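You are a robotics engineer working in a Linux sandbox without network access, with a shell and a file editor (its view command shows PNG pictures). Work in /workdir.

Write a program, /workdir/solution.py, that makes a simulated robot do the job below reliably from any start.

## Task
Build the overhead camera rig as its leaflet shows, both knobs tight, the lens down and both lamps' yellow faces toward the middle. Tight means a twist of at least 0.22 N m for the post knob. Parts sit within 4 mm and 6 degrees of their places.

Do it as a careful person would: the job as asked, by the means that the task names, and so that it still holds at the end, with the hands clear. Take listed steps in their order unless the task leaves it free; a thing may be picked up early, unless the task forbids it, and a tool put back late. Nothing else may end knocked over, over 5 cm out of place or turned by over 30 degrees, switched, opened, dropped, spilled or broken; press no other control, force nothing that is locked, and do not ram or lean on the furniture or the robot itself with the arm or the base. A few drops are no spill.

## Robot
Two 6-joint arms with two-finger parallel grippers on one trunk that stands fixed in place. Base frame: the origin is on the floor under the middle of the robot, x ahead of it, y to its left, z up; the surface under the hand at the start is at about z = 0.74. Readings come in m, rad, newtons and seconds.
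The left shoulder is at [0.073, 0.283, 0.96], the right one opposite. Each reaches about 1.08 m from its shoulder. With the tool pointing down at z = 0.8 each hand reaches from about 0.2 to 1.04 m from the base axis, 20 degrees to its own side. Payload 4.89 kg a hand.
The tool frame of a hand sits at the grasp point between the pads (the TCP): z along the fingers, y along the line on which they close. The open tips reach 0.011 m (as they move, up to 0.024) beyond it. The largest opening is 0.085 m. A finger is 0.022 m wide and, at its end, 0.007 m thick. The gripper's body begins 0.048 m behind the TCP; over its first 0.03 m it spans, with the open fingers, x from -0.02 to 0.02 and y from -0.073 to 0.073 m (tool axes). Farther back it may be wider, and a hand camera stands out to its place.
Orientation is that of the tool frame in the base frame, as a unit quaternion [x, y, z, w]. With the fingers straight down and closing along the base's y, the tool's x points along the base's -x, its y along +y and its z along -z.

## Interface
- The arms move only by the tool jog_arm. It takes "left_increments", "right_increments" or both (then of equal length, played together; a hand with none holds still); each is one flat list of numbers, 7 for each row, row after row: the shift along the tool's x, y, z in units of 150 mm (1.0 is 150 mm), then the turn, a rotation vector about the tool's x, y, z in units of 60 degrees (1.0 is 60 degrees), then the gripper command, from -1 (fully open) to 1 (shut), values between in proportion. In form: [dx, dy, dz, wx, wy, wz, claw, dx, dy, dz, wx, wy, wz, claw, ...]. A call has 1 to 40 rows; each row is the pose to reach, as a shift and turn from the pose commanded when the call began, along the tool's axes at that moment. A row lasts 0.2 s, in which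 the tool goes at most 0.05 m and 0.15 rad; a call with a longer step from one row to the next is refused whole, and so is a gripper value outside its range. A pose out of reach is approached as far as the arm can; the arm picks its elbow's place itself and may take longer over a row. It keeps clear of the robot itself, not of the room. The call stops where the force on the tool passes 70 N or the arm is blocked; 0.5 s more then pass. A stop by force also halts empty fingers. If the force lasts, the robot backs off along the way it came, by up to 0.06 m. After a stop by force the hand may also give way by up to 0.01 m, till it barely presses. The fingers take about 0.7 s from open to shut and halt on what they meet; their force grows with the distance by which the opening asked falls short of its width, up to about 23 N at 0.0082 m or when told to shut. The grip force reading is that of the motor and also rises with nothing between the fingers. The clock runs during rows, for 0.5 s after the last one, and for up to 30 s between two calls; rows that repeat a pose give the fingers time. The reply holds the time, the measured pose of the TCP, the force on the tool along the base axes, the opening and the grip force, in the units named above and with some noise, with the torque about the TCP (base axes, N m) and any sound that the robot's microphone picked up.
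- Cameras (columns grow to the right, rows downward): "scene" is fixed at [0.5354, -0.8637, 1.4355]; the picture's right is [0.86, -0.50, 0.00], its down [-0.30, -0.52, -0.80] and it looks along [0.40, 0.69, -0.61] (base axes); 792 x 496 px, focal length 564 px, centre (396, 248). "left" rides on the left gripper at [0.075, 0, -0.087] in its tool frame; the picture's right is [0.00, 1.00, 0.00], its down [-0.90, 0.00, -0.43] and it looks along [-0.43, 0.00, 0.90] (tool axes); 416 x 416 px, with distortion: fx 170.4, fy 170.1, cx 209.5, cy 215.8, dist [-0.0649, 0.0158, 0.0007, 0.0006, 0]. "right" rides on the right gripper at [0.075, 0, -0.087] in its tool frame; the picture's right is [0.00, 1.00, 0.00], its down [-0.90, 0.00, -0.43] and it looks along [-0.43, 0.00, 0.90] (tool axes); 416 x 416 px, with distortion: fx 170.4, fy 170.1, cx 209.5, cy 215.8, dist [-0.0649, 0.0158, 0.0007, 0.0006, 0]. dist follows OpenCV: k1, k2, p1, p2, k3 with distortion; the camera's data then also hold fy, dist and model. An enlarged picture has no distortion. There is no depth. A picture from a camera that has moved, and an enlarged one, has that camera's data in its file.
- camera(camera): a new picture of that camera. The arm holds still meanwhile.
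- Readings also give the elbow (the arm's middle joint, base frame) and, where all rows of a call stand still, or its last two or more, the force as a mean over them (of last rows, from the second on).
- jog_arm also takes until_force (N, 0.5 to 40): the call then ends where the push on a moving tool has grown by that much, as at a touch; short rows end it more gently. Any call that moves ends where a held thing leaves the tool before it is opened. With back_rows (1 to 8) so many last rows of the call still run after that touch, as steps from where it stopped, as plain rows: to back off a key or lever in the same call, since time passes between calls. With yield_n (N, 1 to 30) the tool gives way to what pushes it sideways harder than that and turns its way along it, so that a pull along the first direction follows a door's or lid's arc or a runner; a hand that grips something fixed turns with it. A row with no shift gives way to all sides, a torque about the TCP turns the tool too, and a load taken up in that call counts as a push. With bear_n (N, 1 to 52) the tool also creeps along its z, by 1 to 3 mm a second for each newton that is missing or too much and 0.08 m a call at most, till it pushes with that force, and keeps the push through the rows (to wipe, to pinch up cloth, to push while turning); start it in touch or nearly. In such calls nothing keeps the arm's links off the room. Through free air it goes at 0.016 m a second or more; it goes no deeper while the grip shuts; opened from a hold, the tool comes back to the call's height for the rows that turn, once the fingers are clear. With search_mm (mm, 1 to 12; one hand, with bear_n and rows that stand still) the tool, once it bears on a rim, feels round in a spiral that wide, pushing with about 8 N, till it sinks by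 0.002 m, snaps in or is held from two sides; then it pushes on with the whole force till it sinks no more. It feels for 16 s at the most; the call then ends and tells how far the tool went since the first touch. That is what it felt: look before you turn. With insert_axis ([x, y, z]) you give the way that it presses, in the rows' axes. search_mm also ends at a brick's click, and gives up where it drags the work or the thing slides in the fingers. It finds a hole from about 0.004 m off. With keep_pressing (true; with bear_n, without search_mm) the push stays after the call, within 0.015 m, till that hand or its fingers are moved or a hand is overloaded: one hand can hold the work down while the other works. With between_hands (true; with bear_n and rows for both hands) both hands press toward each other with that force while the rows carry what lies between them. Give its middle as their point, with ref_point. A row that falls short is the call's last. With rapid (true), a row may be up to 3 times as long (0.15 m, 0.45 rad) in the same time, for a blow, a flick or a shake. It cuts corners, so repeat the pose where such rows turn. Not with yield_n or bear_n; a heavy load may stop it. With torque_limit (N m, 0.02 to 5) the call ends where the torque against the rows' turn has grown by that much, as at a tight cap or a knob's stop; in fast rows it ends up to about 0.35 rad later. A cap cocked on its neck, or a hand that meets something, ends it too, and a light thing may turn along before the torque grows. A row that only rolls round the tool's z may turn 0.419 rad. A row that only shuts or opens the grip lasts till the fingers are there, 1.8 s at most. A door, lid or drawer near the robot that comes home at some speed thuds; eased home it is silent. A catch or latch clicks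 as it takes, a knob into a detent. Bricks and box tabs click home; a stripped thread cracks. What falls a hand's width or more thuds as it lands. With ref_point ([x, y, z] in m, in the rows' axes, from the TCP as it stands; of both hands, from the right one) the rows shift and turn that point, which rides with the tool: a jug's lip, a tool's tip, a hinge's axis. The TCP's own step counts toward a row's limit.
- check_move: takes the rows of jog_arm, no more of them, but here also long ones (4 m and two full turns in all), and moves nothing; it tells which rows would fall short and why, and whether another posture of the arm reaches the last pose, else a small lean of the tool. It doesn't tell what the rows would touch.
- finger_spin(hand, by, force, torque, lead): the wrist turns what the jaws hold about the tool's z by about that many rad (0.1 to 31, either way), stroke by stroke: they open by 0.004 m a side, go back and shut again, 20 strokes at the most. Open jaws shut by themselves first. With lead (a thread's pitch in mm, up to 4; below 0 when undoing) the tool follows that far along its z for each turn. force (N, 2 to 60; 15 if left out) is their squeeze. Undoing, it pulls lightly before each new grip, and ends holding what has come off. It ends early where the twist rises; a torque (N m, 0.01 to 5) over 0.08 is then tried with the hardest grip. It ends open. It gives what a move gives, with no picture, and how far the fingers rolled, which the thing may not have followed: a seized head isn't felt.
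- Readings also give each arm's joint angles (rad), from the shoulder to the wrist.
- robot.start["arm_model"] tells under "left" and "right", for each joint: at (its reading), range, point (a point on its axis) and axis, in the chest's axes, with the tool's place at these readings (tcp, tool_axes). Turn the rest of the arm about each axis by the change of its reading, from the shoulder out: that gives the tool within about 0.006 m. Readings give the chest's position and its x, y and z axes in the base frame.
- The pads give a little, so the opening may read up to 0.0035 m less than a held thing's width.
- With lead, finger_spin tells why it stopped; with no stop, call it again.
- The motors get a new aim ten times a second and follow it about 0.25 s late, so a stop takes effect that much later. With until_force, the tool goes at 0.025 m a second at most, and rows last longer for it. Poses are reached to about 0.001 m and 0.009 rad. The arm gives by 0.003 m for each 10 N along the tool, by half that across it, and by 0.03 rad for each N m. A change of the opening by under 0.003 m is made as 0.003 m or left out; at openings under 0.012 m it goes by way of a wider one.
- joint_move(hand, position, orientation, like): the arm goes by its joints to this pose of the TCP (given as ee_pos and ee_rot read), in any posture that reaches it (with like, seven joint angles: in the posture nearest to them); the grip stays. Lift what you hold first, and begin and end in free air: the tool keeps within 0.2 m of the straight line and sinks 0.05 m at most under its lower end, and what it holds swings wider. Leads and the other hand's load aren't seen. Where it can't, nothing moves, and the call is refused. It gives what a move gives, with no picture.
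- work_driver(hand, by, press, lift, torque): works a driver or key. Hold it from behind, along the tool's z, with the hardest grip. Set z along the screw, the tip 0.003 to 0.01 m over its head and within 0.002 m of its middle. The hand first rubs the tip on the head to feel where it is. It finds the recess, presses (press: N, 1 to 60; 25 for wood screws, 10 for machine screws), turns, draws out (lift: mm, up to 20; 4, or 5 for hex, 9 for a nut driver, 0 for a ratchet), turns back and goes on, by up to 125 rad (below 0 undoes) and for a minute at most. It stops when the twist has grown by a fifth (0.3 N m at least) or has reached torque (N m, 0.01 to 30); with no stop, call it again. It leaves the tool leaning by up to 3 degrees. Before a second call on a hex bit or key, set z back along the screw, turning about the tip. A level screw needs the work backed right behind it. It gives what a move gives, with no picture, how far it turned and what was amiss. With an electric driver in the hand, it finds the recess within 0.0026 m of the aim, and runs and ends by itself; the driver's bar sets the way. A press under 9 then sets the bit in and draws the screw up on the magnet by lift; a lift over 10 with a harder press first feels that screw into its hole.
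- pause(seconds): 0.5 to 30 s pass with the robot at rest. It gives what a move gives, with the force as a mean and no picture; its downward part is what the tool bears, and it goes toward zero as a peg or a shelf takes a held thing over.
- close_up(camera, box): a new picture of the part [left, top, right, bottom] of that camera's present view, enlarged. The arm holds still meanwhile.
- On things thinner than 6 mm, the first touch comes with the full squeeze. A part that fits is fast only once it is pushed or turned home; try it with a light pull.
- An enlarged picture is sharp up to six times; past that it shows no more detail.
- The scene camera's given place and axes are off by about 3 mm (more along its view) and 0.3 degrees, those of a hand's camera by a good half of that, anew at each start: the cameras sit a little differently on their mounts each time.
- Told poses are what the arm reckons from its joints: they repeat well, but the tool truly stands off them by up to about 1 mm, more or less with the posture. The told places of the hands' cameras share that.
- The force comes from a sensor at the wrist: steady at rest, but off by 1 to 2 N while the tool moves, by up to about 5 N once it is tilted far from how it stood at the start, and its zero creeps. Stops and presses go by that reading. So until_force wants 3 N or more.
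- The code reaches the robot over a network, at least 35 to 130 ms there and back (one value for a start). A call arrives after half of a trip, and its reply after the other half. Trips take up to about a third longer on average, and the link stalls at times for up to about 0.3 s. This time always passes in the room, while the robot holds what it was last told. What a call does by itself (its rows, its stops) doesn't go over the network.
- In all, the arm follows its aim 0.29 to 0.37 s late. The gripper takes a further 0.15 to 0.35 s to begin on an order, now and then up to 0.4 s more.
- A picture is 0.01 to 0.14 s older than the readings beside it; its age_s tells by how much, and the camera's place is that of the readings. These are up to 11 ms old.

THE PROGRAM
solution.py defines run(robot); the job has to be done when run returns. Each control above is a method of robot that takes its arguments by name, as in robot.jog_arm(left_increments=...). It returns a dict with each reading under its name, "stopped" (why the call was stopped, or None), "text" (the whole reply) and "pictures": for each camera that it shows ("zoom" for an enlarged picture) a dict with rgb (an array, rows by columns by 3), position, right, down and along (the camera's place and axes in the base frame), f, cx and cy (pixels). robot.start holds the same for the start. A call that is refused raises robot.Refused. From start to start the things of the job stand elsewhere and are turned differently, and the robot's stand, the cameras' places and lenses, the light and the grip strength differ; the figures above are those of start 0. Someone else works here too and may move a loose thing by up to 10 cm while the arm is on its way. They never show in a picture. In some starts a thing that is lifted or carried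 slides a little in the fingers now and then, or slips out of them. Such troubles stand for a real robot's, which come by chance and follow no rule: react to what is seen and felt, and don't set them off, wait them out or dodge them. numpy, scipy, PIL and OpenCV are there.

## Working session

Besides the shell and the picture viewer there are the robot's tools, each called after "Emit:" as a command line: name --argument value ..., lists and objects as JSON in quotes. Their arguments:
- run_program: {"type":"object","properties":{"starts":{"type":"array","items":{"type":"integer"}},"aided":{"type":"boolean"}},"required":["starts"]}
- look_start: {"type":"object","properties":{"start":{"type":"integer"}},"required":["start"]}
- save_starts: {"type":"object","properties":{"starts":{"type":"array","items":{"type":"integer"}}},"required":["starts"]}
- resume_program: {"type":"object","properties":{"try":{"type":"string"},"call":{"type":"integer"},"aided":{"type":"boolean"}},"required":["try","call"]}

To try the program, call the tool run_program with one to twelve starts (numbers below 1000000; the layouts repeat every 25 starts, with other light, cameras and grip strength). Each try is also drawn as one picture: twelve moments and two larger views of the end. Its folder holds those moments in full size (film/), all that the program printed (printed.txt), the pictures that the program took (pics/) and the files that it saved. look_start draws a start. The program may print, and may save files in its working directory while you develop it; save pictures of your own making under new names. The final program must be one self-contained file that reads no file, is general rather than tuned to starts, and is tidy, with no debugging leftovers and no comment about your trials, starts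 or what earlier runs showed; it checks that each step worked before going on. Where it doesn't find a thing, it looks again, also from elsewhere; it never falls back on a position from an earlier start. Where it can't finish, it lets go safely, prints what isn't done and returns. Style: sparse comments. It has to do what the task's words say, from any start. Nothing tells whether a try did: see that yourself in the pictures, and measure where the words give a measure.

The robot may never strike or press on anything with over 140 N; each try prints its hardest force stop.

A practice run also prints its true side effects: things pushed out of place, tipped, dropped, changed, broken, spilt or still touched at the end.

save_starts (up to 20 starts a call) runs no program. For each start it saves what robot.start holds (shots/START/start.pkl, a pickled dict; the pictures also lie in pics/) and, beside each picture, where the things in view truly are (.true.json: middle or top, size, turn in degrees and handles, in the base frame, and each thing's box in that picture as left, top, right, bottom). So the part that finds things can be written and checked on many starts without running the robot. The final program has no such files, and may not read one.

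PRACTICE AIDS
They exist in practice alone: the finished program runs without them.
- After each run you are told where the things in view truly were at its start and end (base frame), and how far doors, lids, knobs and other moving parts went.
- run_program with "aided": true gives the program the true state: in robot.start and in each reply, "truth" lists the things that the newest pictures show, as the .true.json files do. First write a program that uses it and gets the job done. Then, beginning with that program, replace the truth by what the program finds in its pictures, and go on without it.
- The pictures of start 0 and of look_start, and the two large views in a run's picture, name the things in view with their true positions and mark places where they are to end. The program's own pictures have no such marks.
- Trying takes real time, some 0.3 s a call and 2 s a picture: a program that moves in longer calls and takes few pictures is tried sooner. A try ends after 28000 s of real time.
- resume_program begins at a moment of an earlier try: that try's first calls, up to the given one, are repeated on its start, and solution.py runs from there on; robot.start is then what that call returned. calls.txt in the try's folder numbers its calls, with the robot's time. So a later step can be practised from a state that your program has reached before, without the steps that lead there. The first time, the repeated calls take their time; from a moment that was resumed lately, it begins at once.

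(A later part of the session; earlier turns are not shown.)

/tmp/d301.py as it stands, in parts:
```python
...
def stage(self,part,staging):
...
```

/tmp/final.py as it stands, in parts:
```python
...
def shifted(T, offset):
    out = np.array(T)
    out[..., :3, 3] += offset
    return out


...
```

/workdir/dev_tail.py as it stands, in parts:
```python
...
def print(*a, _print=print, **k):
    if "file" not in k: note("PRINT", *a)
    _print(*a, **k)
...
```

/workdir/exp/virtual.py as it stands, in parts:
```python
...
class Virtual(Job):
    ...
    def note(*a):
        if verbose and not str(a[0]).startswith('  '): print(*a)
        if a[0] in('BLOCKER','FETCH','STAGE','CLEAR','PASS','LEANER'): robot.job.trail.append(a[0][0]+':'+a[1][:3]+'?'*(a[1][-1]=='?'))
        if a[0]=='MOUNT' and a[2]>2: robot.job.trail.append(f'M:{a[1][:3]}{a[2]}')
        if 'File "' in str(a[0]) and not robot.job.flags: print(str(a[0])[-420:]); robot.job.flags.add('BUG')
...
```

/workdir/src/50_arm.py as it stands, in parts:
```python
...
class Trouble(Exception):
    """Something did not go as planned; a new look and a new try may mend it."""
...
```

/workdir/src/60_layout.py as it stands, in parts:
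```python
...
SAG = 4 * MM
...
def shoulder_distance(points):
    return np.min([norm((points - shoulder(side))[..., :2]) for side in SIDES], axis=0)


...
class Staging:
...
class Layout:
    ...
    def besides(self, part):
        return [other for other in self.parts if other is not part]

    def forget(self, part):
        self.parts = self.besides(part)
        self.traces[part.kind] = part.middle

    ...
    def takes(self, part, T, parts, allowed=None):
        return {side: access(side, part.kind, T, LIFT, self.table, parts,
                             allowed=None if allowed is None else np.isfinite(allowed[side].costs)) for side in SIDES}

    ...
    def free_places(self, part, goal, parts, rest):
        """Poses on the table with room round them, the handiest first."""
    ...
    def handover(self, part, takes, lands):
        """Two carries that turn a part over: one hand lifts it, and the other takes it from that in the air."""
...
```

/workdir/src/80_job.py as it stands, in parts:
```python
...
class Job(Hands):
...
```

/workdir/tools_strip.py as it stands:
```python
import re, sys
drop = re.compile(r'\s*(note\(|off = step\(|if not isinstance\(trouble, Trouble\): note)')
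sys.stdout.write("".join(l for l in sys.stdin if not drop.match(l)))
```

```bash
cd /workdir && cat build.sh dev_tail.py exp/drop.py tools_log.sh | cut -c1-220
```

```text
#!/bin/bash
# ./build.sh -> dev build with logging; ./build.sh final -> clean build
cd /workdir
if [ "$1" = final ]; then cat src/*.py | python3 tools_strip.py > solution.py; else cat src/*.py dev_tail.py $1 > solution.py; fi
python3 -m py_compile solution.py && wc -l solution.py


# dev only
import pickle, resource, sys, time, traceback
np.set_printoptions(precision=1, suppress=True, linewidth=200)
LOG = []
CALLS = [0]
SHOTS = [0]
OUT = open("log.txt", "w")
def note(*a):
    print(f"[{CALLS[0]}]", *[round(float(x), 4) if isinstance(x, float) else x for x in a], file=OUT, flush=True)
def print(*a, _print=print, **k):
    if "file" not in k: note("PRINT", *a)
    _print(*a, **k)
def step(frame, A, B):
    return untwist(inverse(frame) @ A @ inverse(B) @ frame) * 1000
_call = Link.call
def _logged(self, control, **kw):
    r = _call(self, control, **kw)
    CALLS[0] += 1
    low = r["text"].lower()
    if any(w in low for w in ("sound", "click", "thud", "crack", "heard", "microphone")): note("TEXT", [l for l in r["text"].split("\n") if not l.startswith(("left", "right", "chest", "t:"))])
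    if r["stopped"] and "until_force" not in kw: note("STOP", control, r["stopped"])
    return r
Link.call = _logged
_picture = Arm.picture
def _pic(self, box):
    v = _picture(self, box); v.number = CALLS[0]; v.width = self.width * 1000; v.index = SHOTS[0]; SHOTS[0] += 1
    return v
Arm.picture = _pic
def _name(shape):
    return next((k.name for k in KINDS.values() if k.shape is shape), None)
VIEWS = {}
def _pack(v):
    if v.number not in VIEWS:
        VIEWS[v.number] = {k: x for k, x in v.__dict__.items() if k not in ("labels", "blinds", "rgb", "floor")}
    return v.number
_fit = fit_edges
def fit_edges(shape, T, views, frame, spans, sigmas, others=()):
    fit = _fit(shape, T, views, frame, spans, sigmas, others)
    if len(views) <= 2 and _name(shape) and views and views[0].number > CALLS[0] - 8 and sys._getframe(2).f_code.co_name not in ("detect", "survey", "review"):
        LOG.append(dict(call=views[-1].number, kind=_name(shape), prior=T, frame=frame, spans=spans, sigmas=sigmas, fit=fit.T, score=fit.score,
                        others=[(_name(s), U) for s, U in others], why=sys._getframe(1).f_code.co_name, views=[_pack(v) for v in views]))
    return fit
STATES = {}
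SURVEYS = []
def _state(job):
    L = job.layout
    return dict(parts=[(p.kind.name, p.T, p.score, p.askew) for p in L.parts], table=dict(L.table.__dict__, cells=None, gaps=L.table.gaps.astype(np.float16)),
                seats=[(s.kind.name, s.nominal(np.eye(4)), L.parts.index(s.part) if s.part in L.parts else None) for s in L.seats],
                arms={k: (a.mount, a.told_mount, a.wood, a.claw) for k, a in job.arms.items()})
def _checkpoint(name):
    inner = getattr(Job, name)
    def outer(self, *a, **k):
        STATES[CALLS[0]] = _state(self)
        return inner(self, *a, **k)
    setattr(Job, name, outer)
for _n in ("mount", "stage", "survey"): _checkpoint(_n)
_table = Job.pictures_of_table
def _tab(self, *a):
    views = _table(self, *a)
    SURVEYS.append([_pack(v) for v in views])
    return views
Job.pictures_of_table = _tab
_round = Job.pictures_round
def _rnd(self, *a):
    views = _round(self, *a)
    SURVEYS[-1] += [_pack(v) for v in views]
    return views
Job.pictures_round = _rnd
_run = run
def run(robot):
    try:
        _run(robot)
    except BaseException:
        note(traceback.format_exc()[-900:]); print("CRASH")
    finally:
        pickle.dump(dict(fits=LOG, views=VIEWS, states=STATES, surveys=SURVEYS), open("fits.pkl", "wb"))
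        note("cpu", time.process_time(), "rss", resource.getrusage(0).ru_maxrss // 1024)

# dev: lets go of each part once, early in its carry
DROPPED = set()
_bring = Job.bring
_chance = np.random.default_rng(int(time.time()) % 100000)
def _br(self, arm, T, height, support=None):
    part = arm.load
    if support is not None and part.kind.name not in DROPPED and part.kind.name in DROP_KINDS:
        DROPPED.add(part.kind.name)
        cost, U, opening = self.way_to_put(arm, T, height, support)
        rows = Router(self.space(arm), arm.T, shifted(U, Z * (height + 0.02)) @ inverse(arm.held)).rows()
        n = int(_chance.integers(2, 5))
        arm.play(rows[:n])
        U = arm.T @ arm.held
        note("DROP", part.kind.name, n, "low", round((outline_of(Part(part.kind, U))[:, 2].min() - TABLE) * 1000), U[:3, 3] * 1000)
        arm.claw = float(np.clip(1 - 2 * (arm.width + 0.012) / OPEN, -1, 1))
        arm.play([arm.T] * 3 + [shifted(arm.T, Z * 0.01)] + [shifted(arm.T, Z * 0.03)] * 3)
        arm.grip()
        self.check_load(arm)
    return _bring(self, arm, T, height, support)
Job.bring = _br
DROP_KINDS = set(KINDS)
#!/bin/bash
# tools_log.sh RUNDIR [grep pattern] -> compact log
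sed -e 's/np.float64(\([^)]*\))/\1/g; s/array(//g; s/\([0-9]\)\. /\1 /g; s/\([0-9]\)\.\]/\1]/g; s/-0 /0 /g; s/  */ /g; s/\[ /[/g; s/ \]/]/g' $1/log.txt | grep -E "${2:-.}" | cut -c1-${3:-200}
```

```bash
cd /workdir && cat > exp/flip.py <<'E'

# dev: lays some parts down the wrong way up before the assembly begins
FLIPS = [("knob", 2), ("cradle", 1), ("lamp", 5), ("bar", 1), ("camera", 5), ("hood", 3), ("windscreen", 1), ("knob", 2), ("microphone", 1), ("lamp", 1), ("cradle", 1)]
FLIPPED = []
_assemble = Job.assemble
def _asm(self):
    L = self.layout
    first = int(abs(self.link.robot.start["left_ee_pos"][0]) * 1e4) % len(FLIPS)
    for name, k in (FLIPS * 2)[first:first + 3]:
        if name in FLIPPED: continue
        FLIPPED.append(name)
        part = min((p for p in L.loose if p.kind.name == name), key=lambda p: shoulder_distance(p.middle))
        now = L.besides(part); takes = L.takes(part, part.T, now)
        for cost, place in itertools.islice(L.free_places(part, part.T, now, part.kind.rests[k]), 14):
            lands = L.takes(part, shifted(place, Z * SAG), now)
            carry = L.carry(part.kind, takes, lands)
            carries = [carry] if carry.cost < 3 else L.handover(part, takes, lands)
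            if carries:
                note("FLIP", name, k, len(carries), place[:3, 3] * 1000)
                self.stage(part, Staging(0, carries, place)); L.forget(part); break
        else:
            note("NOFLIP", name)
    if L.missing: raise Trouble("flipped")
    _assemble(self)
Job.assemble = _asm
E
./build.sh exp/flip.py && python3 - <<'E'
import pickle
F=[("knob", 2), ("cradle", 1), ("lamp", 5), ("bar", 1), ("camera", 5), ("hood", 3), ("windscreen", 1), ("knob", 2), ("microphone", 1), ("lamp", 1), ("cradle", 1)]
for s in range(12):
    st=pickle.load(open(f'/workdir/shots/{s}/start.pkl','rb')); k=int(abs(st['left_ee_pos'][0])*1e4)%11; print(s,(F*2)[k:k+3])
E
```

```text
2555 solution.py
0 [('bar', 1), ('camera', 5), ('hood', 3)]
1 [('lamp', 1), ('cradle', 1), ('knob', 2)]
2 [('hood', 3), ('windscreen', 1), ('knob', 2)]
3 [('lamp', 5), ('bar', 1), ('camera', 5)]
4 [('lamp', 5), ('bar', 1), ('camera', 5)]
5 [('cradle', 1), ('lamp', 5), ('bar', 1)]
6 [('hood', 3), ('windscreen', 1), ('knob', 2)]
7 [('knob', 2), ('cradle', 1), ('lamp', 5)]
8 [('cradle', 1), ('lamp', 5), ('bar', 1)]
9 [('microphone', 1), ('lamp', 1), ('cradle', 1)]
10 [('hood', 3), ('windscreen', 1), ('knob', 2)]
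11 [('cradle', 1), ('knob', 2), ('cradle', 1)]
```

Emit:
run_program --starts '[0,1,2,3,6,7,9,11]' --aided true

```text
start 0: the program ran to its end; ended at 2160 s after 1051 calls; force stops 0; side effects: none; picture: runs/031_start0/film.png
truly, at the start (base frame, m): rig base middle [0.876, -0.072, 0.76], turned -85.0 degrees; prop dish middle [1.042, -0.393, 0.756], turned 117.0 degrees; cross bar middle [0.734, -0.086, 0.754], turned -91.0 degrees; square post middle [0.822, 0.334, 0.75], turned -91.0 degrees; camera cradle middle [0.806, -0.387, 0.75], turned -137.0 degrees; pocket camera middle [0.671, -0.353, 0.766], turned -86.0 degrees; diffuser hood middle [0.778, 0.182, 0.756], turned -72.0 degrees; microphone middle [0.662, -0.257, 0.773], turned 29.0 degrees; video lamp middle [0.666, 0.125, 0.781], turned 129.0 degrees; microphone windscreen middle [0.851, -0.515, 0.761], turned -100.0 degrees; diffuser hood middle [0.666, 0.022, 0.756], turned -81.0 degrees; square post middle [0.76, 0.268, 0.75], turned -78.0 degrees; video lamp middle [0.773, 0.418, 0.781], turned -16.0 degrees; post knob middle [1.044, -0.184, 0.75], turned -145.0 degrees; post knob middle [1.08, -0.495, 0.75], turned 119.0 degrees; chili relish pot middle [0.677, 0.51, 0.758], turned -90.0 degrees
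truly, at the end (base frame, m): rig base middle [0.83, -0.062, 0.76], turned -84.0 degrees; prop dish middle [0.85, -0.06, 0.768], turned -177.0 degrees; cross bar middle [0.851, -0.059, 0.936], turned -85.0 degrees; square post middle [0.836, 0.089, 0.848], turned -87.0 degrees; camera cradle middle [0.851, -0.059, 0.942], turned -85.0 degrees; pocket camera middle [0.851, -0.06, 0.944], turned -85.0 degrees; diffuser hood middle [0.785, 0.039, 0.82], turned 6.0 degrees; microphone middle [0.861, -0.159, 0.965], turned 34.0 degrees; video lamp middle [0.805, -0.17, 0.793], turned -175.0 degrees; microphone windscreen middle [0.861, -0.159, 0.993], turned -73.0 degrees; diffuser hood middle [0.805, -0.17, 0.82], turned 5.0 degrees; square post middle [0.865, -0.209, 0.848], turned -177.0 degrees; video lamp middle [0.786, 0.039, 0.793], turned 6.0 degrees; post knob middle [0.865, -0.209, 0.942], turned 179.0 degrees; post knob middle [0.836, 0.089, 0.942], turned 104.0 degrees; artichoke fritter middle [0.677, 0.61, 0.758], turned -114.0 degrees
Trouble: the cradle is not where it was
Trouble: flipped
Trouble: the post has left the fingers
The rig is built.

start 1: the program ran to its end; ended at 1733 s after 797 calls; force stops 0; side effects: none; picture: runs/031_start1/film.png
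truly, at the start (base frame, m): rig base middle [0.862, -0.082, 0.76], turned -88.0 degrees; prop dish middle [1.064, -0.208, 0.756], turned 28.0 degrees; cross bar middle [0.677, -0.067, 0.754], turned -81.0 degrees; square post middle [0.74, 0.336, 0.75], turned -89.0 degrees; camera cradle middle [0.864, -0.378, 0.75], turned 40.0 degrees; pocket camera middle [0.68, -0.329, 0.766], turned 123.0 degrees; diffuser hood middle [0.673, 0.408, 0.756], turned 70.0 degrees; microphone middle [0.739, -0.51, 0.773], turned -148.0 degrees; video lamp middle [0.672, 0.239, 0.781], turned -118.0 degrees; microphone windscreen middle [0.712, -0.426, 0.761], turned 52.0 degrees; diffuser hood middle [0.871, 0.146, 0.756], turned -144.0 degrees; square post middle [0.831, 0.246, 0.75], turned -91.0 degrees; video lamp middle [0.927, 0.388, 0.781], turned -121.0 degrees; post knob middle [1.075, -0.318, 0.75], turned 174.0 degrees; post knob middle [1.085, -0.4, 0.75], turned -178.0 degrees; chili relish pot middle [0.677, 0.51, 0.758], turned -90.0 degrees
truly, at the end (base frame, m): rig base middle [0.822, -0.088, 0.76], turned -84.0 degrees; prop dish middle [0.843, -0.086, 0.768], turned 3.0 degrees; cross bar middle [0.842, -0.087, 0.936], turned -84.0 degrees; square post middle [0.857, -0.236, 0.848], turned -176.0 degrees; camera cradle middle [0.842, -0.087, 0.942], turned 96.0 degrees; pocket camera middle [0.843, -0.087, 0.944], turned -84.0 degrees; diffuser hood middle [0.776, 0.012, 0.82], turned 6.0 degrees; microphone middle [0.853, -0.186, 0.965], turned -127.0 degrees; video lamp middle [0.777, 0.012, 0.793], turned 6.0 degrees; microphone windscreen middle [0.853, -0.185, 0.993], turned 71.0 degrees; diffuser hood middle [0.799, -0.196, 0.82], turned -174.0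 degrees; square post middle [0.826, 0.063, 0.848], turned -86.0 degrees; video lamp middle [0.799, -0.196, 0.793], turned -174.0 degrees; post knob middle [0.826, 0.063, 0.942], turned -40.0 degrees; post knob middle [0.857, -0.236, 0.942], turned 174.0 degrees; artichoke fritter middle [0.677, 0.61, 0.758], turned -114.0 degrees
Trouble: flipped
The rig is built.

start 2: the program ran to its end; ended at 2017 s after 950 calls; force stops 0; side effects: none; picture: runs/031_start2/film.png
truly, at the start (base frame, m): rig base middle [0.879, -0.161, 0.76], turned -83.0 degrees; prop dish middle [1.092, -0.409, 0.756], turned -77.0 degrees; cross bar middle [0.703, -0.081, 0.754], turned -91.0 degrees; square post middle [0.795, 0.219, 0.75], turned -88.0 degrees; camera cradle middle [0.761, -0.437, 0.75], turned -86.0 degrees; pocket camera middle [0.907, -0.428, 0.766], turned 102.0 degrees; diffuser hood middle [0.944, 0.195, 0.756], turned 174.0 degrees; microphone middle [0.743, -0.328, 0.773], turned 75.0 degrees; video lamp middle [0.928, 0.066, 0.781], turned 104.0 degrees; microphone windscreen middle [0.686, -0.433, 0.761], turned 5.0 degrees; diffuser hood middle [0.786, 0.291, 0.756], turned -91.0 degrees; square post middle [0.793, 0.175, 0.75], turned -90.0 degrees; video lamp middle [0.801, 0.121, 0.781], turned -149.0 degrees; post knob middle [1.079, -0.317, 0.75], turned 93.0 degrees; post knob middle [0.894, -0.536, 0.75], turned -29.0 degrees; chili relish pot middle [0.677, 0.41, 0.758], turned -90.0 degrees
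truly, at the end (base frame, m): rig base middle [0.801, -0.112, 0.76], turned -84.0 degrees; prop dish middle [0.822, -0.11, 0.768], turned -56.0 degrees; cross bar middle [0.821, -0.111, 0.936], turned -83.0 degrees; square post middle [0.805, 0.039, 0.848], turned -86.0 degrees; camera cradle middle [0.821, -0.11, 0.942], turned 97.0 degrees; pocket camera middle [0.821, -0.11, 0.944], turned -83.0 degrees; diffuser hood middle [0.777, -0.22, 0.82], turned -173.0 degrees; microphone middle [0.831, -0.21, 0.965], turned 82.0 degrees; video lamp middle [0.755, -0.011, 0.793], turned 6.0 degrees; microphone windscreen middle [0.832, -0.21, 0.993], turned 34.0 degrees; diffuser hood middle [0.755, -0.012, 0.82], turned 6.0 degrees; square post middle [0.837, -0.259, 0.848], turned -86.0 degrees; video lamp middle [0.777, -0.22, 0.793], turned -174.0 degrees; post knob middle [0.837, -0.259, 0.942], turned 36.0 degrees; post knob middle [0.805, 0.039, 0.942], turned 177.0 degrees; artichoke fritter middle [0.677, 0.58, 0.758], turned -73.0 degrees
Trouble: the knob cannot be put as it is held
The rig is built.

start 3: the program ran to its end; ended at 1674 s after 788 calls; force stops 0; side effects: none; picture: runs/031_start3/film.png
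truly, at the start (base frame, m): rig base middle [0.888, -0.088, 0.76], turned -88.0 degrees; prop dish middle [0.95, -0.479, 0.756], turned -5.0 degrees; cross bar middle [0.69, -0.113, 0.754], turned -87.0 degrees; square post middle [0.75, 0.34, 0.75], turned -73.0 degrees; camera cradle middle [0.771, -0.352, 0.75], turned -88.0 degrees; pocket camera middle [0.706, -0.482, 0.766], turned -163.0 degrees; diffuser hood middle [0.93, 0.176, 0.756], turned 6.0 degrees; microphone middle [0.675, -0.337, 0.773], turned 77.0 degrees; video lamp middle [0.701, 0.128, 0.781], turned 58.0 degrees; microphone windscreen middle [0.903, -0.313, 0.761], turned 55.0 degrees; diffuser hood middle [0.706, 0.432, 0.756], turned 68.0 degrees; square post middle [0.815, 0.263, 0.75], turned -90.0 degrees; video lamp middle [0.814, 0.189, 0.781], turned 11.0 degrees; post knob middle [1.066, -0.363, 0.75], turned 25.0 degrees; post knob middle [1.012, -0.281, 0.75], turned 12.0 degrees
truly, at the end (base frame, m): rig base middle [0.833, -0.07, 0.76], turned -84.0 degrees; prop dish middle [0.853, -0.068, 0.768], turned 16.0 degrees; cross bar middle [0.853, -0.069, 0.936], turned -84.0 degrees; square post middle [0.868, -0.218, 0.848], turned -177.0 degrees; camera cradle middle [0.853, -0.069, 0.942], turned -84.0 degrees; pocket camera middle [0.853, -0.068, 0.944], turned -84.0 degrees; diffuser hood middle [0.808, -0.178, 0.82], turned 6.0 degrees; microphone middle [0.863, -0.169, 0.965], turned 82.0 degrees; video lamp middle [0.809, -0.178, 0.793], turned -174.0 degrees; microphone windscreen middle [0.864, -0.169, 0.993], turned 60.0 degrees; diffuser hood middle [0.788, 0.03, 0.82], turned 6.0 degrees; square post middle [0.838, 0.081, 0.848], turned -86.0 degrees;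 video lamp middle [0.788, 0.03, 0.793], turned 6.0 degrees; post knob middle [0.868, -0.218, 0.942], turned 22.0 degrees; post knob middle [0.838, 0.081, 0.942], turned -40.0 degrees; artichoke fritter middle [0.677, 0.61, 0.758], turned -114.0 degrees
Trouble: the fingers did not get the lamp
The rig is built.

start 6: the program ran to its end; ended at 1803 s after 862 calls; force stops 0; side effects: none; picture: runs/031_start6/film.png
truly, at the start (base frame, m): rig base middle [0.859, -0.135, 0.76], turned -85.0 degrees; prop dish middle [0.91, -0.393, 0.756], turned -157.0 degrees; cross bar middle [0.707, -0.175, 0.754], turned -90.0 degrees; square post middle [0.772, 0.24, 0.75], turned -84.0 degrees; camera cradle middle [0.793, -0.426, 0.75], turned -93.0 degrees; pocket camera middle [0.683, -0.436, 0.766], turned 58.0 degrees; diffuser hood middle [0.936, 0.311, 0.756], turned -86.0 degrees; microphone middle [0.649, -0.178, 0.773], turned -124.0 degrees; video lamp middle [0.709, 0.087, 0.781], turned -97.0 degrees; microphone windscreen middle [0.882, -0.552, 0.761], turned 139.0 degrees; diffuser hood middle [0.925, 0.125, 0.756], turned 135.0 degrees; square post middle [0.778, 0.191, 0.75], turned -89.0 degrees; video lamp middle [0.926, 0.21, 0.781], turned -51.0 degrees; post knob middle [0.646, -0.572, 0.75], turned 10.0 degrees; post knob middle [0.968, -0.595, 0.75], turned -122.0 degrees; chili relish pot middle [0.677, 0.41, 0.758], turned -90.0 degrees
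truly, at the end (base frame, m): rig base middle [0.831, -0.073, 0.76], turned -84.0 degrees; prop dish middle [0.851, -0.07, 0.768], turned -137.0 degrees; cross bar middle [0.85, -0.071, 0.936], turned -84.0 degrees; square post middle [0.866, -0.22, 0.848], turned -176.0 degrees; camera cradle middle [0.85, -0.071, 0.942], turned -84.0 degrees; pocket camera middle [0.85, -0.071, 0.944], turned -83.0 degrees; diffuser hood middle [0.807, -0.181, 0.82], turned 6.0 degrees; microphone middle [0.861, -0.17, 0.965], turned -132.0 degrees; video lamp middle [0.807, -0.181, 0.793], turned -174.0 degrees; microphone windscreen middle [0.86, -0.171, 0.993], turned 58.0 degrees; diffuser hood middle [0.784, 0.028, 0.82], turned -174.0 degrees; square post middle [0.834, 0.078, 0.848], turned -86.0 degrees; video lamp middle [0.784, 0.027, 0.793], turned 6.0 degrees; post knob middle [0.866, -0.22, 0.942], turned -38.0 degrees; post knob middle [0.834, 0.078, 0.942], turned -117.0 degrees; artichoke fritter middle [0.677, 0.58, 0.758], turned -73.0 degrees
Trouble: the hood is not where it was
Trouble: flipped
The rig is built.

start 7: the program ran to its end; ended at 2006 s after 907 calls; force stops 0; side effects: none; picture: runs/031_start7/film.png
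truly, at the start (base frame, m): rig base middle [0.834, -0.083, 0.76], turned -84.0 degrees; prop dish middle [1.005, -0.367, 0.756], turned -73.0 degrees; cross bar middle [0.707, -0.075, 0.754], turned -90.0 degrees; square post middle [0.725, 0.345, 0.75], turned -81.0 degrees; camera cradle middle [1.058, -0.186, 0.75], turned 128.0 degrees; pocket camera middle [0.78, -0.396, 0.766], turned 19.0 degrees; diffuser hood middle [0.859, 0.35, 0.756], turned -102.0 degrees; microphone middle [0.921, -0.348, 0.773], turned 90.0 degrees; video lamp middle [0.64, -0.021, 0.781], turned 167.0 degrees; microphone windscreen middle [0.667, -0.352, 0.761], turned 77.0 degrees; diffuser hood middle [0.779, 0.158, 0.756], turned 1.0 degrees; square post middle [0.909, 0.246, 0.75], turned -72.0 degrees; video lamp middle [0.671, 0.253, 0.781], turned -137.0 degrees; post knob middle [0.884, -0.408, 0.75], turned 159.0 degrees; post knob middle [0.82, -0.49, 0.75], turned 23.0 degrees; chili relish pot middle [0.677, 0.51, 0.758], turned -90.0 degrees
truly, at the end (base frame, m): rig base middle [0.839, -0.063, 0.76], turned -84.0 degrees; prop dish middle [0.859, -0.06, 0.768], turned -37.0 degrees; cross bar middle [0.86, -0.061, 0.936], turned -84.0 degrees; square post middle [0.843, 0.088, 0.848], turned -86.0 degrees; camera cradle middle [0.859, -0.061, 0.942], turned -84.0 degrees; pocket camera middle [0.859, -0.061, 0.944], turned -84.0 degrees; diffuser hood middle [0.793, 0.039, 0.82], turned -173.0 degrees; microphone middle [0.871, -0.161, 0.965], turned 97.0 degrees; video lamp middle [0.815, -0.171, 0.793], turned -174.0 degrees; microphone windscreen middle [0.87, -0.161, 0.993], turned 86.0 degrees; diffuser hood middle [0.814, -0.172, 0.82], turned 6.0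 degrees; square post middle [0.874, -0.21, 0.848], turned -86.0 degrees; video lamp middle [0.793, 0.038, 0.793], turned 6.0 degrees; post knob middle [0.874, -0.21, 0.942], turned 31.0 degrees; post knob middle [0.843, 0.088, 0.942], turned -111.0 degrees; artichoke fritter middle [0.677, 0.61, 0.758], turned -114.0 degrees
Trouble: the fingers did not get the lamp
The rig is built.

start 9: the program ran to its end; ended at 1934 s after 886 calls; force stops 0; side effects: none; picture: runs/031_start9/film.png
truly, at the start (base frame, m): rig base middle [0.857, -0.075, 0.76], turned -90.0 degrees; prop dish middle [0.931, -0.322, 0.756], turned -9.0 degrees; cross bar middle [0.733, -0.066, 0.754], turned -86.0 degrees; square post middle [0.791, 0.316, 0.75], turned -88.0 degrees; camera cradle middle [0.825, -0.371, 0.75], turned -96.0 degrees; pocket camera middle [0.685, -0.387, 0.766], turned 149.0 degrees; diffuser hood middle [0.76, 0.405, 0.756], turned 25.0 degrees; microphone middle [0.68, -0.479, 0.773], turned -105.0 degrees; video lamp middle [0.64, -0.054, 0.781], turned -121.0 degrees; microphone windscreen middle [1.042, -0.348, 0.761], turned -142.0 degrees; diffuser hood middle [0.649, 0.032, 0.756], turned 163.0 degrees; square post middle [0.741, 0.2, 0.75], turned -58.0 degrees; video lamp middle [0.907, 0.173, 0.781], turned -82.0 degrees; post knob middle [1.024, -0.457, 0.75], turned 24.0 degrees; post knob middle [0.993, -0.21, 0.75], turned 24.0 degrees; chili relish pot middle [0.677, 0.51, 0.758], turned -90.0 degrees
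truly, at the end (base frame, m): rig base middle [0.821, -0.05, 0.76], turned -90.0 degrees; prop dish middle [0.841, -0.049, 0.768], turned 23.0 degrees; cross bar middle [0.841, -0.051, 0.936], turned -90.0 degrees; square post middle [0.841, 0.1, 0.848], turned -92.0 degrees; camera cradle middle [0.841, -0.051, 0.942], turned 90.0 degrees; pocket camera middle [0.841, -0.05, 0.944], turned -90.0 degrees; diffuser hood middle [0.786, 0.055, 0.82], turned 0.0 degrees; microphone middle [0.841, -0.151, 0.965], turned -74.0 degrees; video lamp middle [0.786, -0.155, 0.793], turned -180.0 degrees; microphone windscreen middle [0.842, -0.152, 0.993], turned -127.0 degrees; diffuser hood middle [0.786, -0.155, 0.82], turned -180.0 degrees; square post middle [0.842, -0.2, 0.848], turned -92.0 degrees; video lamp middle [0.786, 0.055, 0.793], turned 0.0 degrees; post knob middle [0.842, -0.2, 0.942], turned -41.0 degrees; post knob middle [0.841, 0.1, 0.942], turned 26.0 degrees; artichoke fritter middle [0.677, 0.61, 0.758], turned -114.0 degrees
Trouble: flipped
The rig is built.

start 11: the program ran to its end; ended at 2420 s after 1224 calls; force stops 0; side effects: none; picture: runs/031_start11/film.png
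truly, at the start (base frame, m): rig base middle [1.008, -0.102, 0.76], turned 179.0 degrees; prop dish middle [0.965, -0.277, 0.756], turned -164.0 degrees; cross bar middle [0.708, -0.035, 0.754], turned -80.0 degrees; square post middle [0.806, 0.37, 0.75], turned -91.0 degrees; camera cradle middle [0.787, -0.305, 0.75], turned -90.0 degrees; pocket camera middle [0.689, -0.293, 0.766], turned 48.0 degrees; diffuser hood middle [0.907, 0.226, 0.756], turned 69.0 degrees; microphone middle [0.668, -0.393, 0.773], turned 64.0 degrees; video lamp middle [0.668, 0.255, 0.781], turned -161.0 degrees; microphone windscreen middle [0.891, -0.388, 0.761], turned 122.0 degrees; diffuser hood middle [0.884, 0.089, 0.756], turned -85.0 degrees; square post middle [0.858, 0.292, 0.75], turned -94.0 degrees; video lamp middle [0.937, 0.426, 0.781], turned -125.0 degrees; post knob middle [0.865, -0.235, 0.75], turned -48.0 degrees; post knob middle [1.067, -0.255, 0.75], turned 81.0 degrees
truly, at the end (base frame, m): rig base middle [0.77, 0.039, 0.76], turned 98.0 degrees; prop dish middle [0.751, 0.037, 0.768], turned -123.0 degrees; cross bar middle [0.751, 0.036, 0.936], turned 98.0 degrees; square post middle [0.771, -0.112, 0.848], turned -84.0 degrees; camera cradle middle [0.751, 0.036, 0.942], turned 98.0 degrees; pocket camera middle [0.752, 0.036, 0.944], turned 98.0 degrees; diffuser hood middle [0.79, 0.148, 0.82], turned 8.0 degrees; microphone middle [0.736, 0.135, 0.965], turned 102.0 degrees; video lamp middle [0.819, -0.06, 0.793], turned -172.0 degrees; microphone windscreen middle [0.736, 0.136, 0.993], turned 161.0 degrees; diffuser hood middle [0.819, -0.06, 0.82], turned 8.0 degrees; square post middle [0.729, 0.185, 0.848], turned -84.0 degrees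; video lamp middle [0.79, 0.148, 0.793], turned 8.0 degrees; post knob middle [0.729, 0.185, 0.942], turned 134.0 degrees; post knob middle [0.771, -0.112, 0.942], turned -10.0 degrees; chili relish pot middle [0.677, 0.56, 0.758], turned -90.0 degrees
Trouble: the bar does not show in the fingers
Trouble: the base is not where it was
Trouble: the base is not where it was
Trouble: flipped
Trouble: the camera cannot be taken as it lies
The rig is built.
```

```bash
cd /workdir && cp -r src versions/src_031; for s in 0 1 2 3 6 7 9 11; do echo "== $s"; ./tools_log.sh runs/031_start$s "FLIP|PASS|PRINT|STOP|TEXT|STAGE|CLEAR|NOWAY|aside|LEANER" 110 | grep -v "finger_spin" | head -24; done
```

```text
== 0
[48] CLEAR cradle
[54] PRINT Trouble: the cradle is not where it was
[168] FLIP bar 1 2 [720 -220 768]
[187] PASS bar
[219] NOFLIP camera
[219] FLIP hood 3 2 [675 20 772.7]
[234] PASS hood
[267] PRINT Trouble: flipped
[343] LEANER bar 3.5036
[360] PASS bar
[548] STAGE hood 1.73
[562] PASS hood
[711] STOP jog_arm stopped in row 6 (left hand): the held thing left the tool; the commanded pose is now the m
[711] PRINT Trouble: the post has left the fingers
[1051] PRINT The rig is built.
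== 1
[90] FLIP lamp 1 1 [660 179 753.3]
[118] NOFLIP cradle
[118] FLIP knob 2 2 [794 -319.8 760.6]
[137] PASS knob
[168] PRINT Trouble: flipped
[541] STAGE knob 2.1352
[555] PASS knob
[779] STOP jog_arm stopped in row 1 (right hand): the held thing left the tool; the commanded pose is now the 
[780] STOP jog_arm stopped in row 2 (right hand): the held thing left the tool; the commanded pose is now the 
[797] PRINT The rig is built.
== 2
[110] FLIP hood 3 2 [720 300 772.7]
[125] PASS hood
[158] FLIP windscreen 1 1 [638.7 -440 758]
[184] FLIP knob 2 2 [659 -419.8 760.6]
[198] PASS knob
[221] PRINT Trouble: the knob cannot be put as it is held
[431] STAGE hood 2.4939
[446] PASS hood
[543] STAGE post 2.0735
[693] STAGE knob 2.414
[707] PASS knob
[950] PRINT The rig is built.
== 3
[86] FLIP lamp 5 2 [704.9 140.1 822]
[102] PASS lamp
[116] PRINT Trouble: the fingers did not get the lamp
[179] NOFLIP bar
[179] NOFLIP camera
[472] STOP jog_arm stopped in row 2 (left hand): it sank and bears again, or is held from two sides; the comma
[788] PRINT The rig is built.
== 6
[86] FLIP hood 3 2 [630 120 772.7]
[101] PASS hood
[140] PRINT Trouble: the hood is not where it was
[197] FLIP windscreen 1 1 [821.6 -570.6 758]
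[224] NOFLIP knob
[224] PRINT Trouble: flipped
[411] STAGE hood 1.928
[427] PASS hood
[595] STOP jog_arm stopped in row 2 (left hand): it sank and bears again, or is held from two sides; the comma
[862] PRINT The rig is built.
== 7
[86] FLIP knob 2 2 [764 -299.8 760.6]
[101] PASS knob
[132] FLIP cradle 1 2 [630 -200 760]
[147] PASS cradle
[186] FLIP lamp 5 2 [675 259.9 822]
[200] PASS lamp
[215] PRINT Trouble: the fingers did not get the lamp
[595] STAGE knob 2.3432
[610] PASS knob
[723] STAGE cradle 2.5076
[737] PASS cradle
[907] PRINT The rig is built.
== 9
[112] FLIP microphone 1 1 [645 -467.1 754.3]
[141] FLIP lamp 1 1 [675 -59 753.3]
[169] FLIP cradle 1 2 [810 -360 760]
[183] PASS cradle
[215] PRINT Trouble: flipped
[705] STAGE cradle 2.6792
[719] PASS cradle
[886] PRINT The rig is built.
== 11
[64] TEXT ['heard: thud', 'stopped in row 7 (right hand): the held thing left the tool; the commanded pose is 
[64] STOP jog_arm stopped in row 7 (right hand): the held thing left the tool; the commanded pose is now the m
[67] PRINT Trouble: the bar does not show in the fingers
[68] aside failed the bar has left the fingers
[167] STOP jog_arm stopped in row 16 (right hand): the held thing left the tool; the commanded pose is now the
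[178] PRINT Trouble: the base is not where it was
[255] PRINT Trouble: the base is not where it was
[398] FLIP cradle 1 2 [795 -340 760]
[414] PASS cradle
[447] FLIP knob 2 2 [839 -239.8 760.6]
[461] PASS knob
[497] PRINT Trouble: flipped
[602] PASS cradle
[651] PASS knob
[1076] STAGE camera inf
[1076] CLEAR camera
[1076] PRINT Trouble: the camera cannot be taken as it lies
[1224] PRINT The rig is built.
```

```bash
cd /workdir && ./tools_log.sh runs/031_start3 . 170 | awk -F'[][]' '$2>=86 && $2<=125'; echo; ./tools_log.sh runs/031_start7 . 170 | awk -F'[][]' '$2>=186 && $2<=240'; echo; ./tools_log.sh runs/031_start2 . 170 | awk -F'[][]' '$2>=198 && $2<=250'
```

```text
[86] base 0.46 [833.4 -70.3 739.3] -84.6731
[86] FLIP lamp 5 2 [704.9 140.1 822]
[93] loose lamp [0.58, 0.28] [1.1 -0.2 -0.2 0 0 5.8]
[95] last 0.75 294
[100] grip left 0.0499 0.05 [-0.3 0.1 -0.2 -5.8 0.2 -3.4]
[102] load [0.7, 0.75, 0.75] [0 0 0 0 -0.6 -0.2] 0.0499
[102] PASS lamp
[104] load SLID [0.22, 0.37, 0.78] [-5.9 0 -0.4 -1.4 1.1 0] 0.0499
[110] fixed lamp 0.74 325 [-0.9 0.7 -1.6 2.9 5.2 5.8] [0.1 0.2 0.2]
[112] last 0.85 180
[116] grip right 0.0301 0.026 [-0.6 0.2 0.1 -4.7 6.4 1.6]
[116] PRINT Trouble: the fingers did not get the lamp
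[122] load [0.77, 0.78, 0.78] [0 0 0 0 -0.1 0] 0.0499
[124] load [0.79, 0.8, 0.8] [0 0 0 0 -0.2 0] 0.0499

[186] loose cradle [0.62] [0.6 -0.4 -0.9 0 0 2.4]
[186] FLIP lamp 5 2 [675 259.9 822]
[192] loose lamp [0.63, 0.47] [-0.7 -1.2 -0.1 0 0 15.2]
[194] last 0.74 501
[198] grip left 0.0501 0.05 [0.3 0.3 0.3 2.4 1.9 1.6]
[200] load [0.62, 0.68, 0.68] [0 0 0 1.7 -0.3 -0.2] 0.0501
[200] PASS lamp
[202] load [0.64, 0.66, 0.65] [0.1 0 0 0.8 0.3 -1.3] 0.0501
[208] fixed lamp 0.63 619 [1.6 0.4 -0.7 4.1 6.1 -7.1] [0.1 0.1 0.2]
[210] last 0.73 217
[215] grip right 0.0296 0.026 [0.1 0.1 -0.1 -1.6 -4.4 -2.9]
[215] PRINT Trouble: the fingers did not get the lamp
[221] load [0.68, 0.65, 0.65] [0 0 0 0.7 0.1 -0.6] 0.0501
[223] load [0.64, 0.65, 0.65] [0 0 0 1 -0.5 -0.1] 0.0501
[225] load [0.62, 0.65, 0.65] [0 0 0 1 -0.5 -0.1] 0.0501
[226] set down -0.0002 [0.4 0 1.4]
[233] loose lamp [0.75, 0.56] [-0.8 -0.1 -0.5 0 0 1.3]

[198] load SUNK [0.5, 0.65, 0.65] [0.1 0.2 -0.3 -5.6 12.9 -11.7] 0.0384
[198] PASS knob
[200] load [0.59, 0.59, 0.58] [0 0 0 -0.3 0 -5] 0.0384
[206] fixed knob 0.59 269 [-1.1 0 0.4 -14.7 10.7 10.3] [0.1 0.1 0.1]
[208] last 0.59 124
[212] grip left 0.0188 0.02 [-0.3 -0.1 -2 0.5 -0.6 -12.4]
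[217] load SLID [0.1, 0.35, 0.57] [-2.1 0.1 -1.3 -19.1 -17.1 2.9] 0.0188
[219] load [0.5, 0.52, 0.52] [0 0 0 0 -0.1 -6.3] 0.0188
[221] load SLID [0.15, 0.17, 0.5] [-1.1 0.1 -0.6 -21.2 -225.7 -42.4] 0.0188
[221] PRINT Trouble: the knob cannot be put as it is held
[223] load [0.52, 0.53, 0.53] [0 0 0 0.3 0 6.4] 0.0188
[225] load [0.52, 0.54, 0.55] [0 0 0 0.1 0 1.5] 0.0188
[227] load [0.51, 0.52, 0.53] [0 0 0 0 0 2.7] 0.0188
[228] set down 0.0003 [0.6 0.3 1.3]
[235] loose knob [0.43] [-0.6 0.4 -0.3 0 0 -39.2]
```

```bash
cd /workdir && ./tools_log.sh runs/031_start11 . 190 | awk -F'[][]' '($2>=44 && $2<=400) || ($2>=1070 && $2<=1135)' | grep -v "  load\|  last"| head -70; echo; ./tools_log.sh runs/031_start0 . 170 | awk -F'[][]' '$2>=40 && $2<=130' | head
```

```text
[48] found 15
[48] BLOCKER bar 0.9855
[54] loose bar [0.54, 0.51] [-0.9 -0.5 -1.6 0 0 0.8]
[56] last 0.83 316
[61] grip right 0.05 0.05 [0.3 -0.5 0.1 1.3 1.7 2.7]
[63] load [0.79, 0.81, 0.81] [0 0 0 0 -0.1 0.5] 0.05
[64] TEXT ['heard: thud', 'stopped in row 7 (right hand): the held thing left the tool; the commanded pose is now the measured one']
[64] STOP jog_arm stopped in row 7 (right hand): the held thing left the tool; the commanded pose is now the measured one
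[67] wide 0.23 215 False [39 -1.1 -56.7 -16.8 -391.8 7.2]
[67] load [0.12, 0.12, 0.16] [0 0 0 0 0 -0] 0.028
[67] PRINT Trouble: the bar does not show in the fingers
[68] aside failed the bar has left the fingers
[117] rough [('bar', 0.76, [716.5, -30.2, 755]), [0., -0., 1]))]
[125] found [('bar', 0.75, [716.5, -29.7, 753.9]), [-0., -0., 1]))]
[125] BLOCKER bar 0.9876
[131] loose bar [0.53, 0.5] [-1 -1.1 -1.2 0 0 0.7]
[133] last 0.83 315
[139] grip right 0.05 0.05 [0.1 -0.6 0.2 -0.3 1.1 0.1]
[141] load [0.82, 0.82, 0.81] [0 0 0 0 0 -0.1] 0.05
[143] load [0.81, 0.82, 0.82] [0 0 0 0 -0.1 -0.1] 0.05
[145] load [0.84, 0.86, 0.85] [0 0 0 0 -0.1 0.1] 0.05
[146] set down -0.0013 [-1 0.5 -3.2]
[153] loose bar [0.79, 0.63] [-0.2 -0.1 -1 0 0 -1.8]
[160] fixed base 0.65 1498 [0 0.3 -1.7 0 -6.8 2] [0.1 0.1 0.1]
[162] last 0.73 213
[167] STOP jog_arm stopped in row 16 (right hand): the held thing left the tool; the commanded pose is now the measured one
[167] dragged stopped in row 16 (right hand): the held thing left the tool; the commanded pose is now the measured one [[-0.6, 1 , 0.2])]
[171] base 0.01 [852.6 -100.3 741.6] 179.3364
[178] fixed base 0.1 1214 [-9.1 0.6 -0.6 4.9 3.4 -14.2] [0.8 0.8 0.8]
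[178] PRINT Trouble: the base is not where it was
[223] rough [('base', 0.69, [962.1, -104.1, 760.9]), [-0., -0., 1]))]
[229] found [('base', 0.66, [962.1, -103.5, 760.9]), [-0., 0., 1]))]
[236] fixed base 0.63 1484 [-0.1 -0.1 -0.9 -0.7 -5.9 -1] [0.1 0.1 0.1]
[238] last 0.72 211
[244] dragged None [[13.7, 0.2, -0.9])]
[248] base 0.58 [847.8 -101.5 740.7] 177.5891
[255] fixed base 0.15 1201 [0.3 -1.2 -1 -5.1 -14.7 -2.4] [0.4 0.5 0.4]
[255] PRINT Trouble: the base is not where it was
[300] rough [('base', 0.67, [917.8, -105.4, 761.4]), [-0., -0., 1]))]
[306] found [('base', 0.64, [917.9, -105 , 761.3]), [0., 0., 1]))]
[313] fixed base 0.65 1505 [-0.1 0.3 -1.6 -0.8 -6.7 -0.1] [0.1 0.1 0.1]
[315] last 0.71 210
[320] dragged None [[12.4, 0.4, -1])]
[324] base 0.57 [842.7 -102.7 740.8] 177.2755
[331] fixed base 0.63 1194 [0.2 -0.6 -0.9 -1.2 -7.8 -1.3] [0.1 0.1 0.2]
[333] last 0.67 460
[343] fixed base 0.67 1117 [-0.3 0.5 -0.8 3.8 -5 1.3] [0.1 0 0.1]
[345] last 0.66 421
[354] dragged None [[-2.5, -3.2, 2.4]), [7.4, -1.4, 0])]
[362] base 0.53 [809.3 -34.9 740.4] 137.0797
[370] fixed base 0.61 1241 [0.4 -0.7 0.2 -0.3 -2.2 -0.3] [0.1 0.1 0.1]
[372] last 0.71 622
[383] fixed base 0.73 1085 [0 1.4 -0.9 3.9 -3.4 0] [0.1 0 0.1]
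[385] last 0.68 619
[390] dragged None [[-0.1, -4.5, -0.3]), [1.1, -3 , -0.7])]
[398] base 0.64 [769.9 39.2 741.2] 98.0801
[398] FLIP cradle 1 2 [795 -340 760]
[1076] fixed cradle 0.66 856 [0.2 0.2 0.2 1.5 0.2 1.2] [0 0.1 0.1]
[1076] VERIFY cradle 0.66 [0.2 0.2 0.2] 0.1
[1076] STAGE camera inf
[1076] CLEAR camera
[1076] PRINT Trouble: the camera cannot be taken as it lies
[1121] base seen 0.6 [-0.2 -0.6 -0.3 0 0 -0.6]
[1121] MOUNT camera 0.09 -1 lean [0, 0] t 2234.1
[1127] fixed cradle 0.7 798 [-1.4 1.2 -0.8 1 2.3 0] [0.1 0.1 0.1]
[1131] loose camera [0.75, 0.38] [-0.7 0.9 -1.7 0 0 0.6]
[1133] last 0.82 485

[48] found 15
[48] BLOCKER bar inf
[48] BLOCKER bar inf
[48] CLEAR cradle
[54] loose cradle [0.0] [10 -1.6 -1 0 0 -41.6]
[54] PRINT Trouble: the cradle is not where it was
[100] rough [('cradle', 0.64, [865.9, -412.4, 750]), [0., 0., 1]))]
[108] found [('cradle', 0.58, [864.9, -412.7, 749.5]), [0., -0., 1]))]
[108] BLOCKER bar 1.8443
[114] loose bar [0.5, 0.5] [-3.8 0.4 1.3 0 0 -0.5]
```

```bash
cd /workdir && cat runs/03[01]_start*/log.txt runs/026_start*/log.txt | grep " grip " | awk '$5==0.026{print $4}' | sort | uniq -c | tr '\n' ' '; echo; for d in runs/031_start*; do grep -A5 PASS $d/log.txt | grep " grip " ; done | sed 's/  */ /g' | cut -c1-90; python3 tools_fits.py runs/031 /tmp/o.png 3:110 3:112 7:208 7:210
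```

```text
      6 0.0258      16 0.0259      20 0.026       3 0.0261       1 0.0296       1 0.0301 
[202] grip left 0.05 0.05 [ 0.5 0.1 -0.5 1.4 -2.5 -2.5]
[248] grip right 0.0337 0.0336 [ 0.3 0.7 -0.4 -4.1 -3.8 3.9]
[375] grip right 0.05 0.05 [ 0.8 0.4 -0.3 -0.6 1.9 -1. ]
[576] grip right 0.0337 0.0336 [-0.5 0.2 -0.1 -2.7 -1.6 1.8]
[151] grip left 0.0189 0.02 [-0.5 -0.1 -1.7 3.2 -1.2 -1.5]
[569] grip left 0.0383 0.0384 [-0.2 -0.1 -0.4 1.6 2.3 -3.5]
[429] grip right 0.05 0.05 [-0.4 0.1 -0.6 2.5 1.9 1.2]
[478] grip left 0.0196 0.02 [-0.6 -0. -2.4 1.3 -0.4 -1.7]
[616] grip left 0.05 0.05 [-0.2 0.1 -0.2 -3.3 -1.8 -1.5]
[665] grip left 0.0384 0.0384 [ 0.1 0.5 -0.5 0.1 3.1 0.5]
[139] grip right 0.0336 0.0336 [ 0.2 -0.3 -0.3 -0.2 -2.8 1. ]
[212] grip left 0.0188 0.02 [ -0.3 -0.1 -2. 0.5 -0.6 -12.4]
[460] grip left 0.0596 0.0576 [-0.3 0.2 -0.4 -3.6 -3.5 6.1]
[721] grip left 0.0388 0.0384 [ 0.3 -0.9 -0.2 -0.2 5. -0.5]
[116] grip right 0.0301 0.026 [-0.6 0.2 0.1 -4.7 6.4 1.6]
[117] grip right 0.0578 0.0576 [ 0.3 -0.4 -0.2 1.9 -3.2 -2.5]
[441] grip left 0.0334 0.0336 [ 0.3 -0. -0. -2. -1.9 0.5]
[115] grip left 0.02 0.02 [ 0.6 0. -2.4 -3.4 -9.2 -3.7]
[165] grip left 0.0501 0.05 [-0.1 -0.1 -0.5 -5.5 1.6 -1.3]
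[215] grip right 0.0296 0.026 [ 0.1 0.1 -0.1 -1.6 -4.4 -2.9]
[624] grip left 0.0387 0.0384 [-0.1 0. 0.2 0.4 -0.9 -3.9]
[754] grip left 0.0501 0.05 [ 0.1 -0.3 0.2 1.4 -1.5 -0.2]
[198] grip left 0.05 0.05 [ 0.4 0.5 0.2 -1.8 4.5 -3. ]
[733] grip left 0.05 0.05 [ 0. -0. 0.3 -1.5 1.5 1.8]
```

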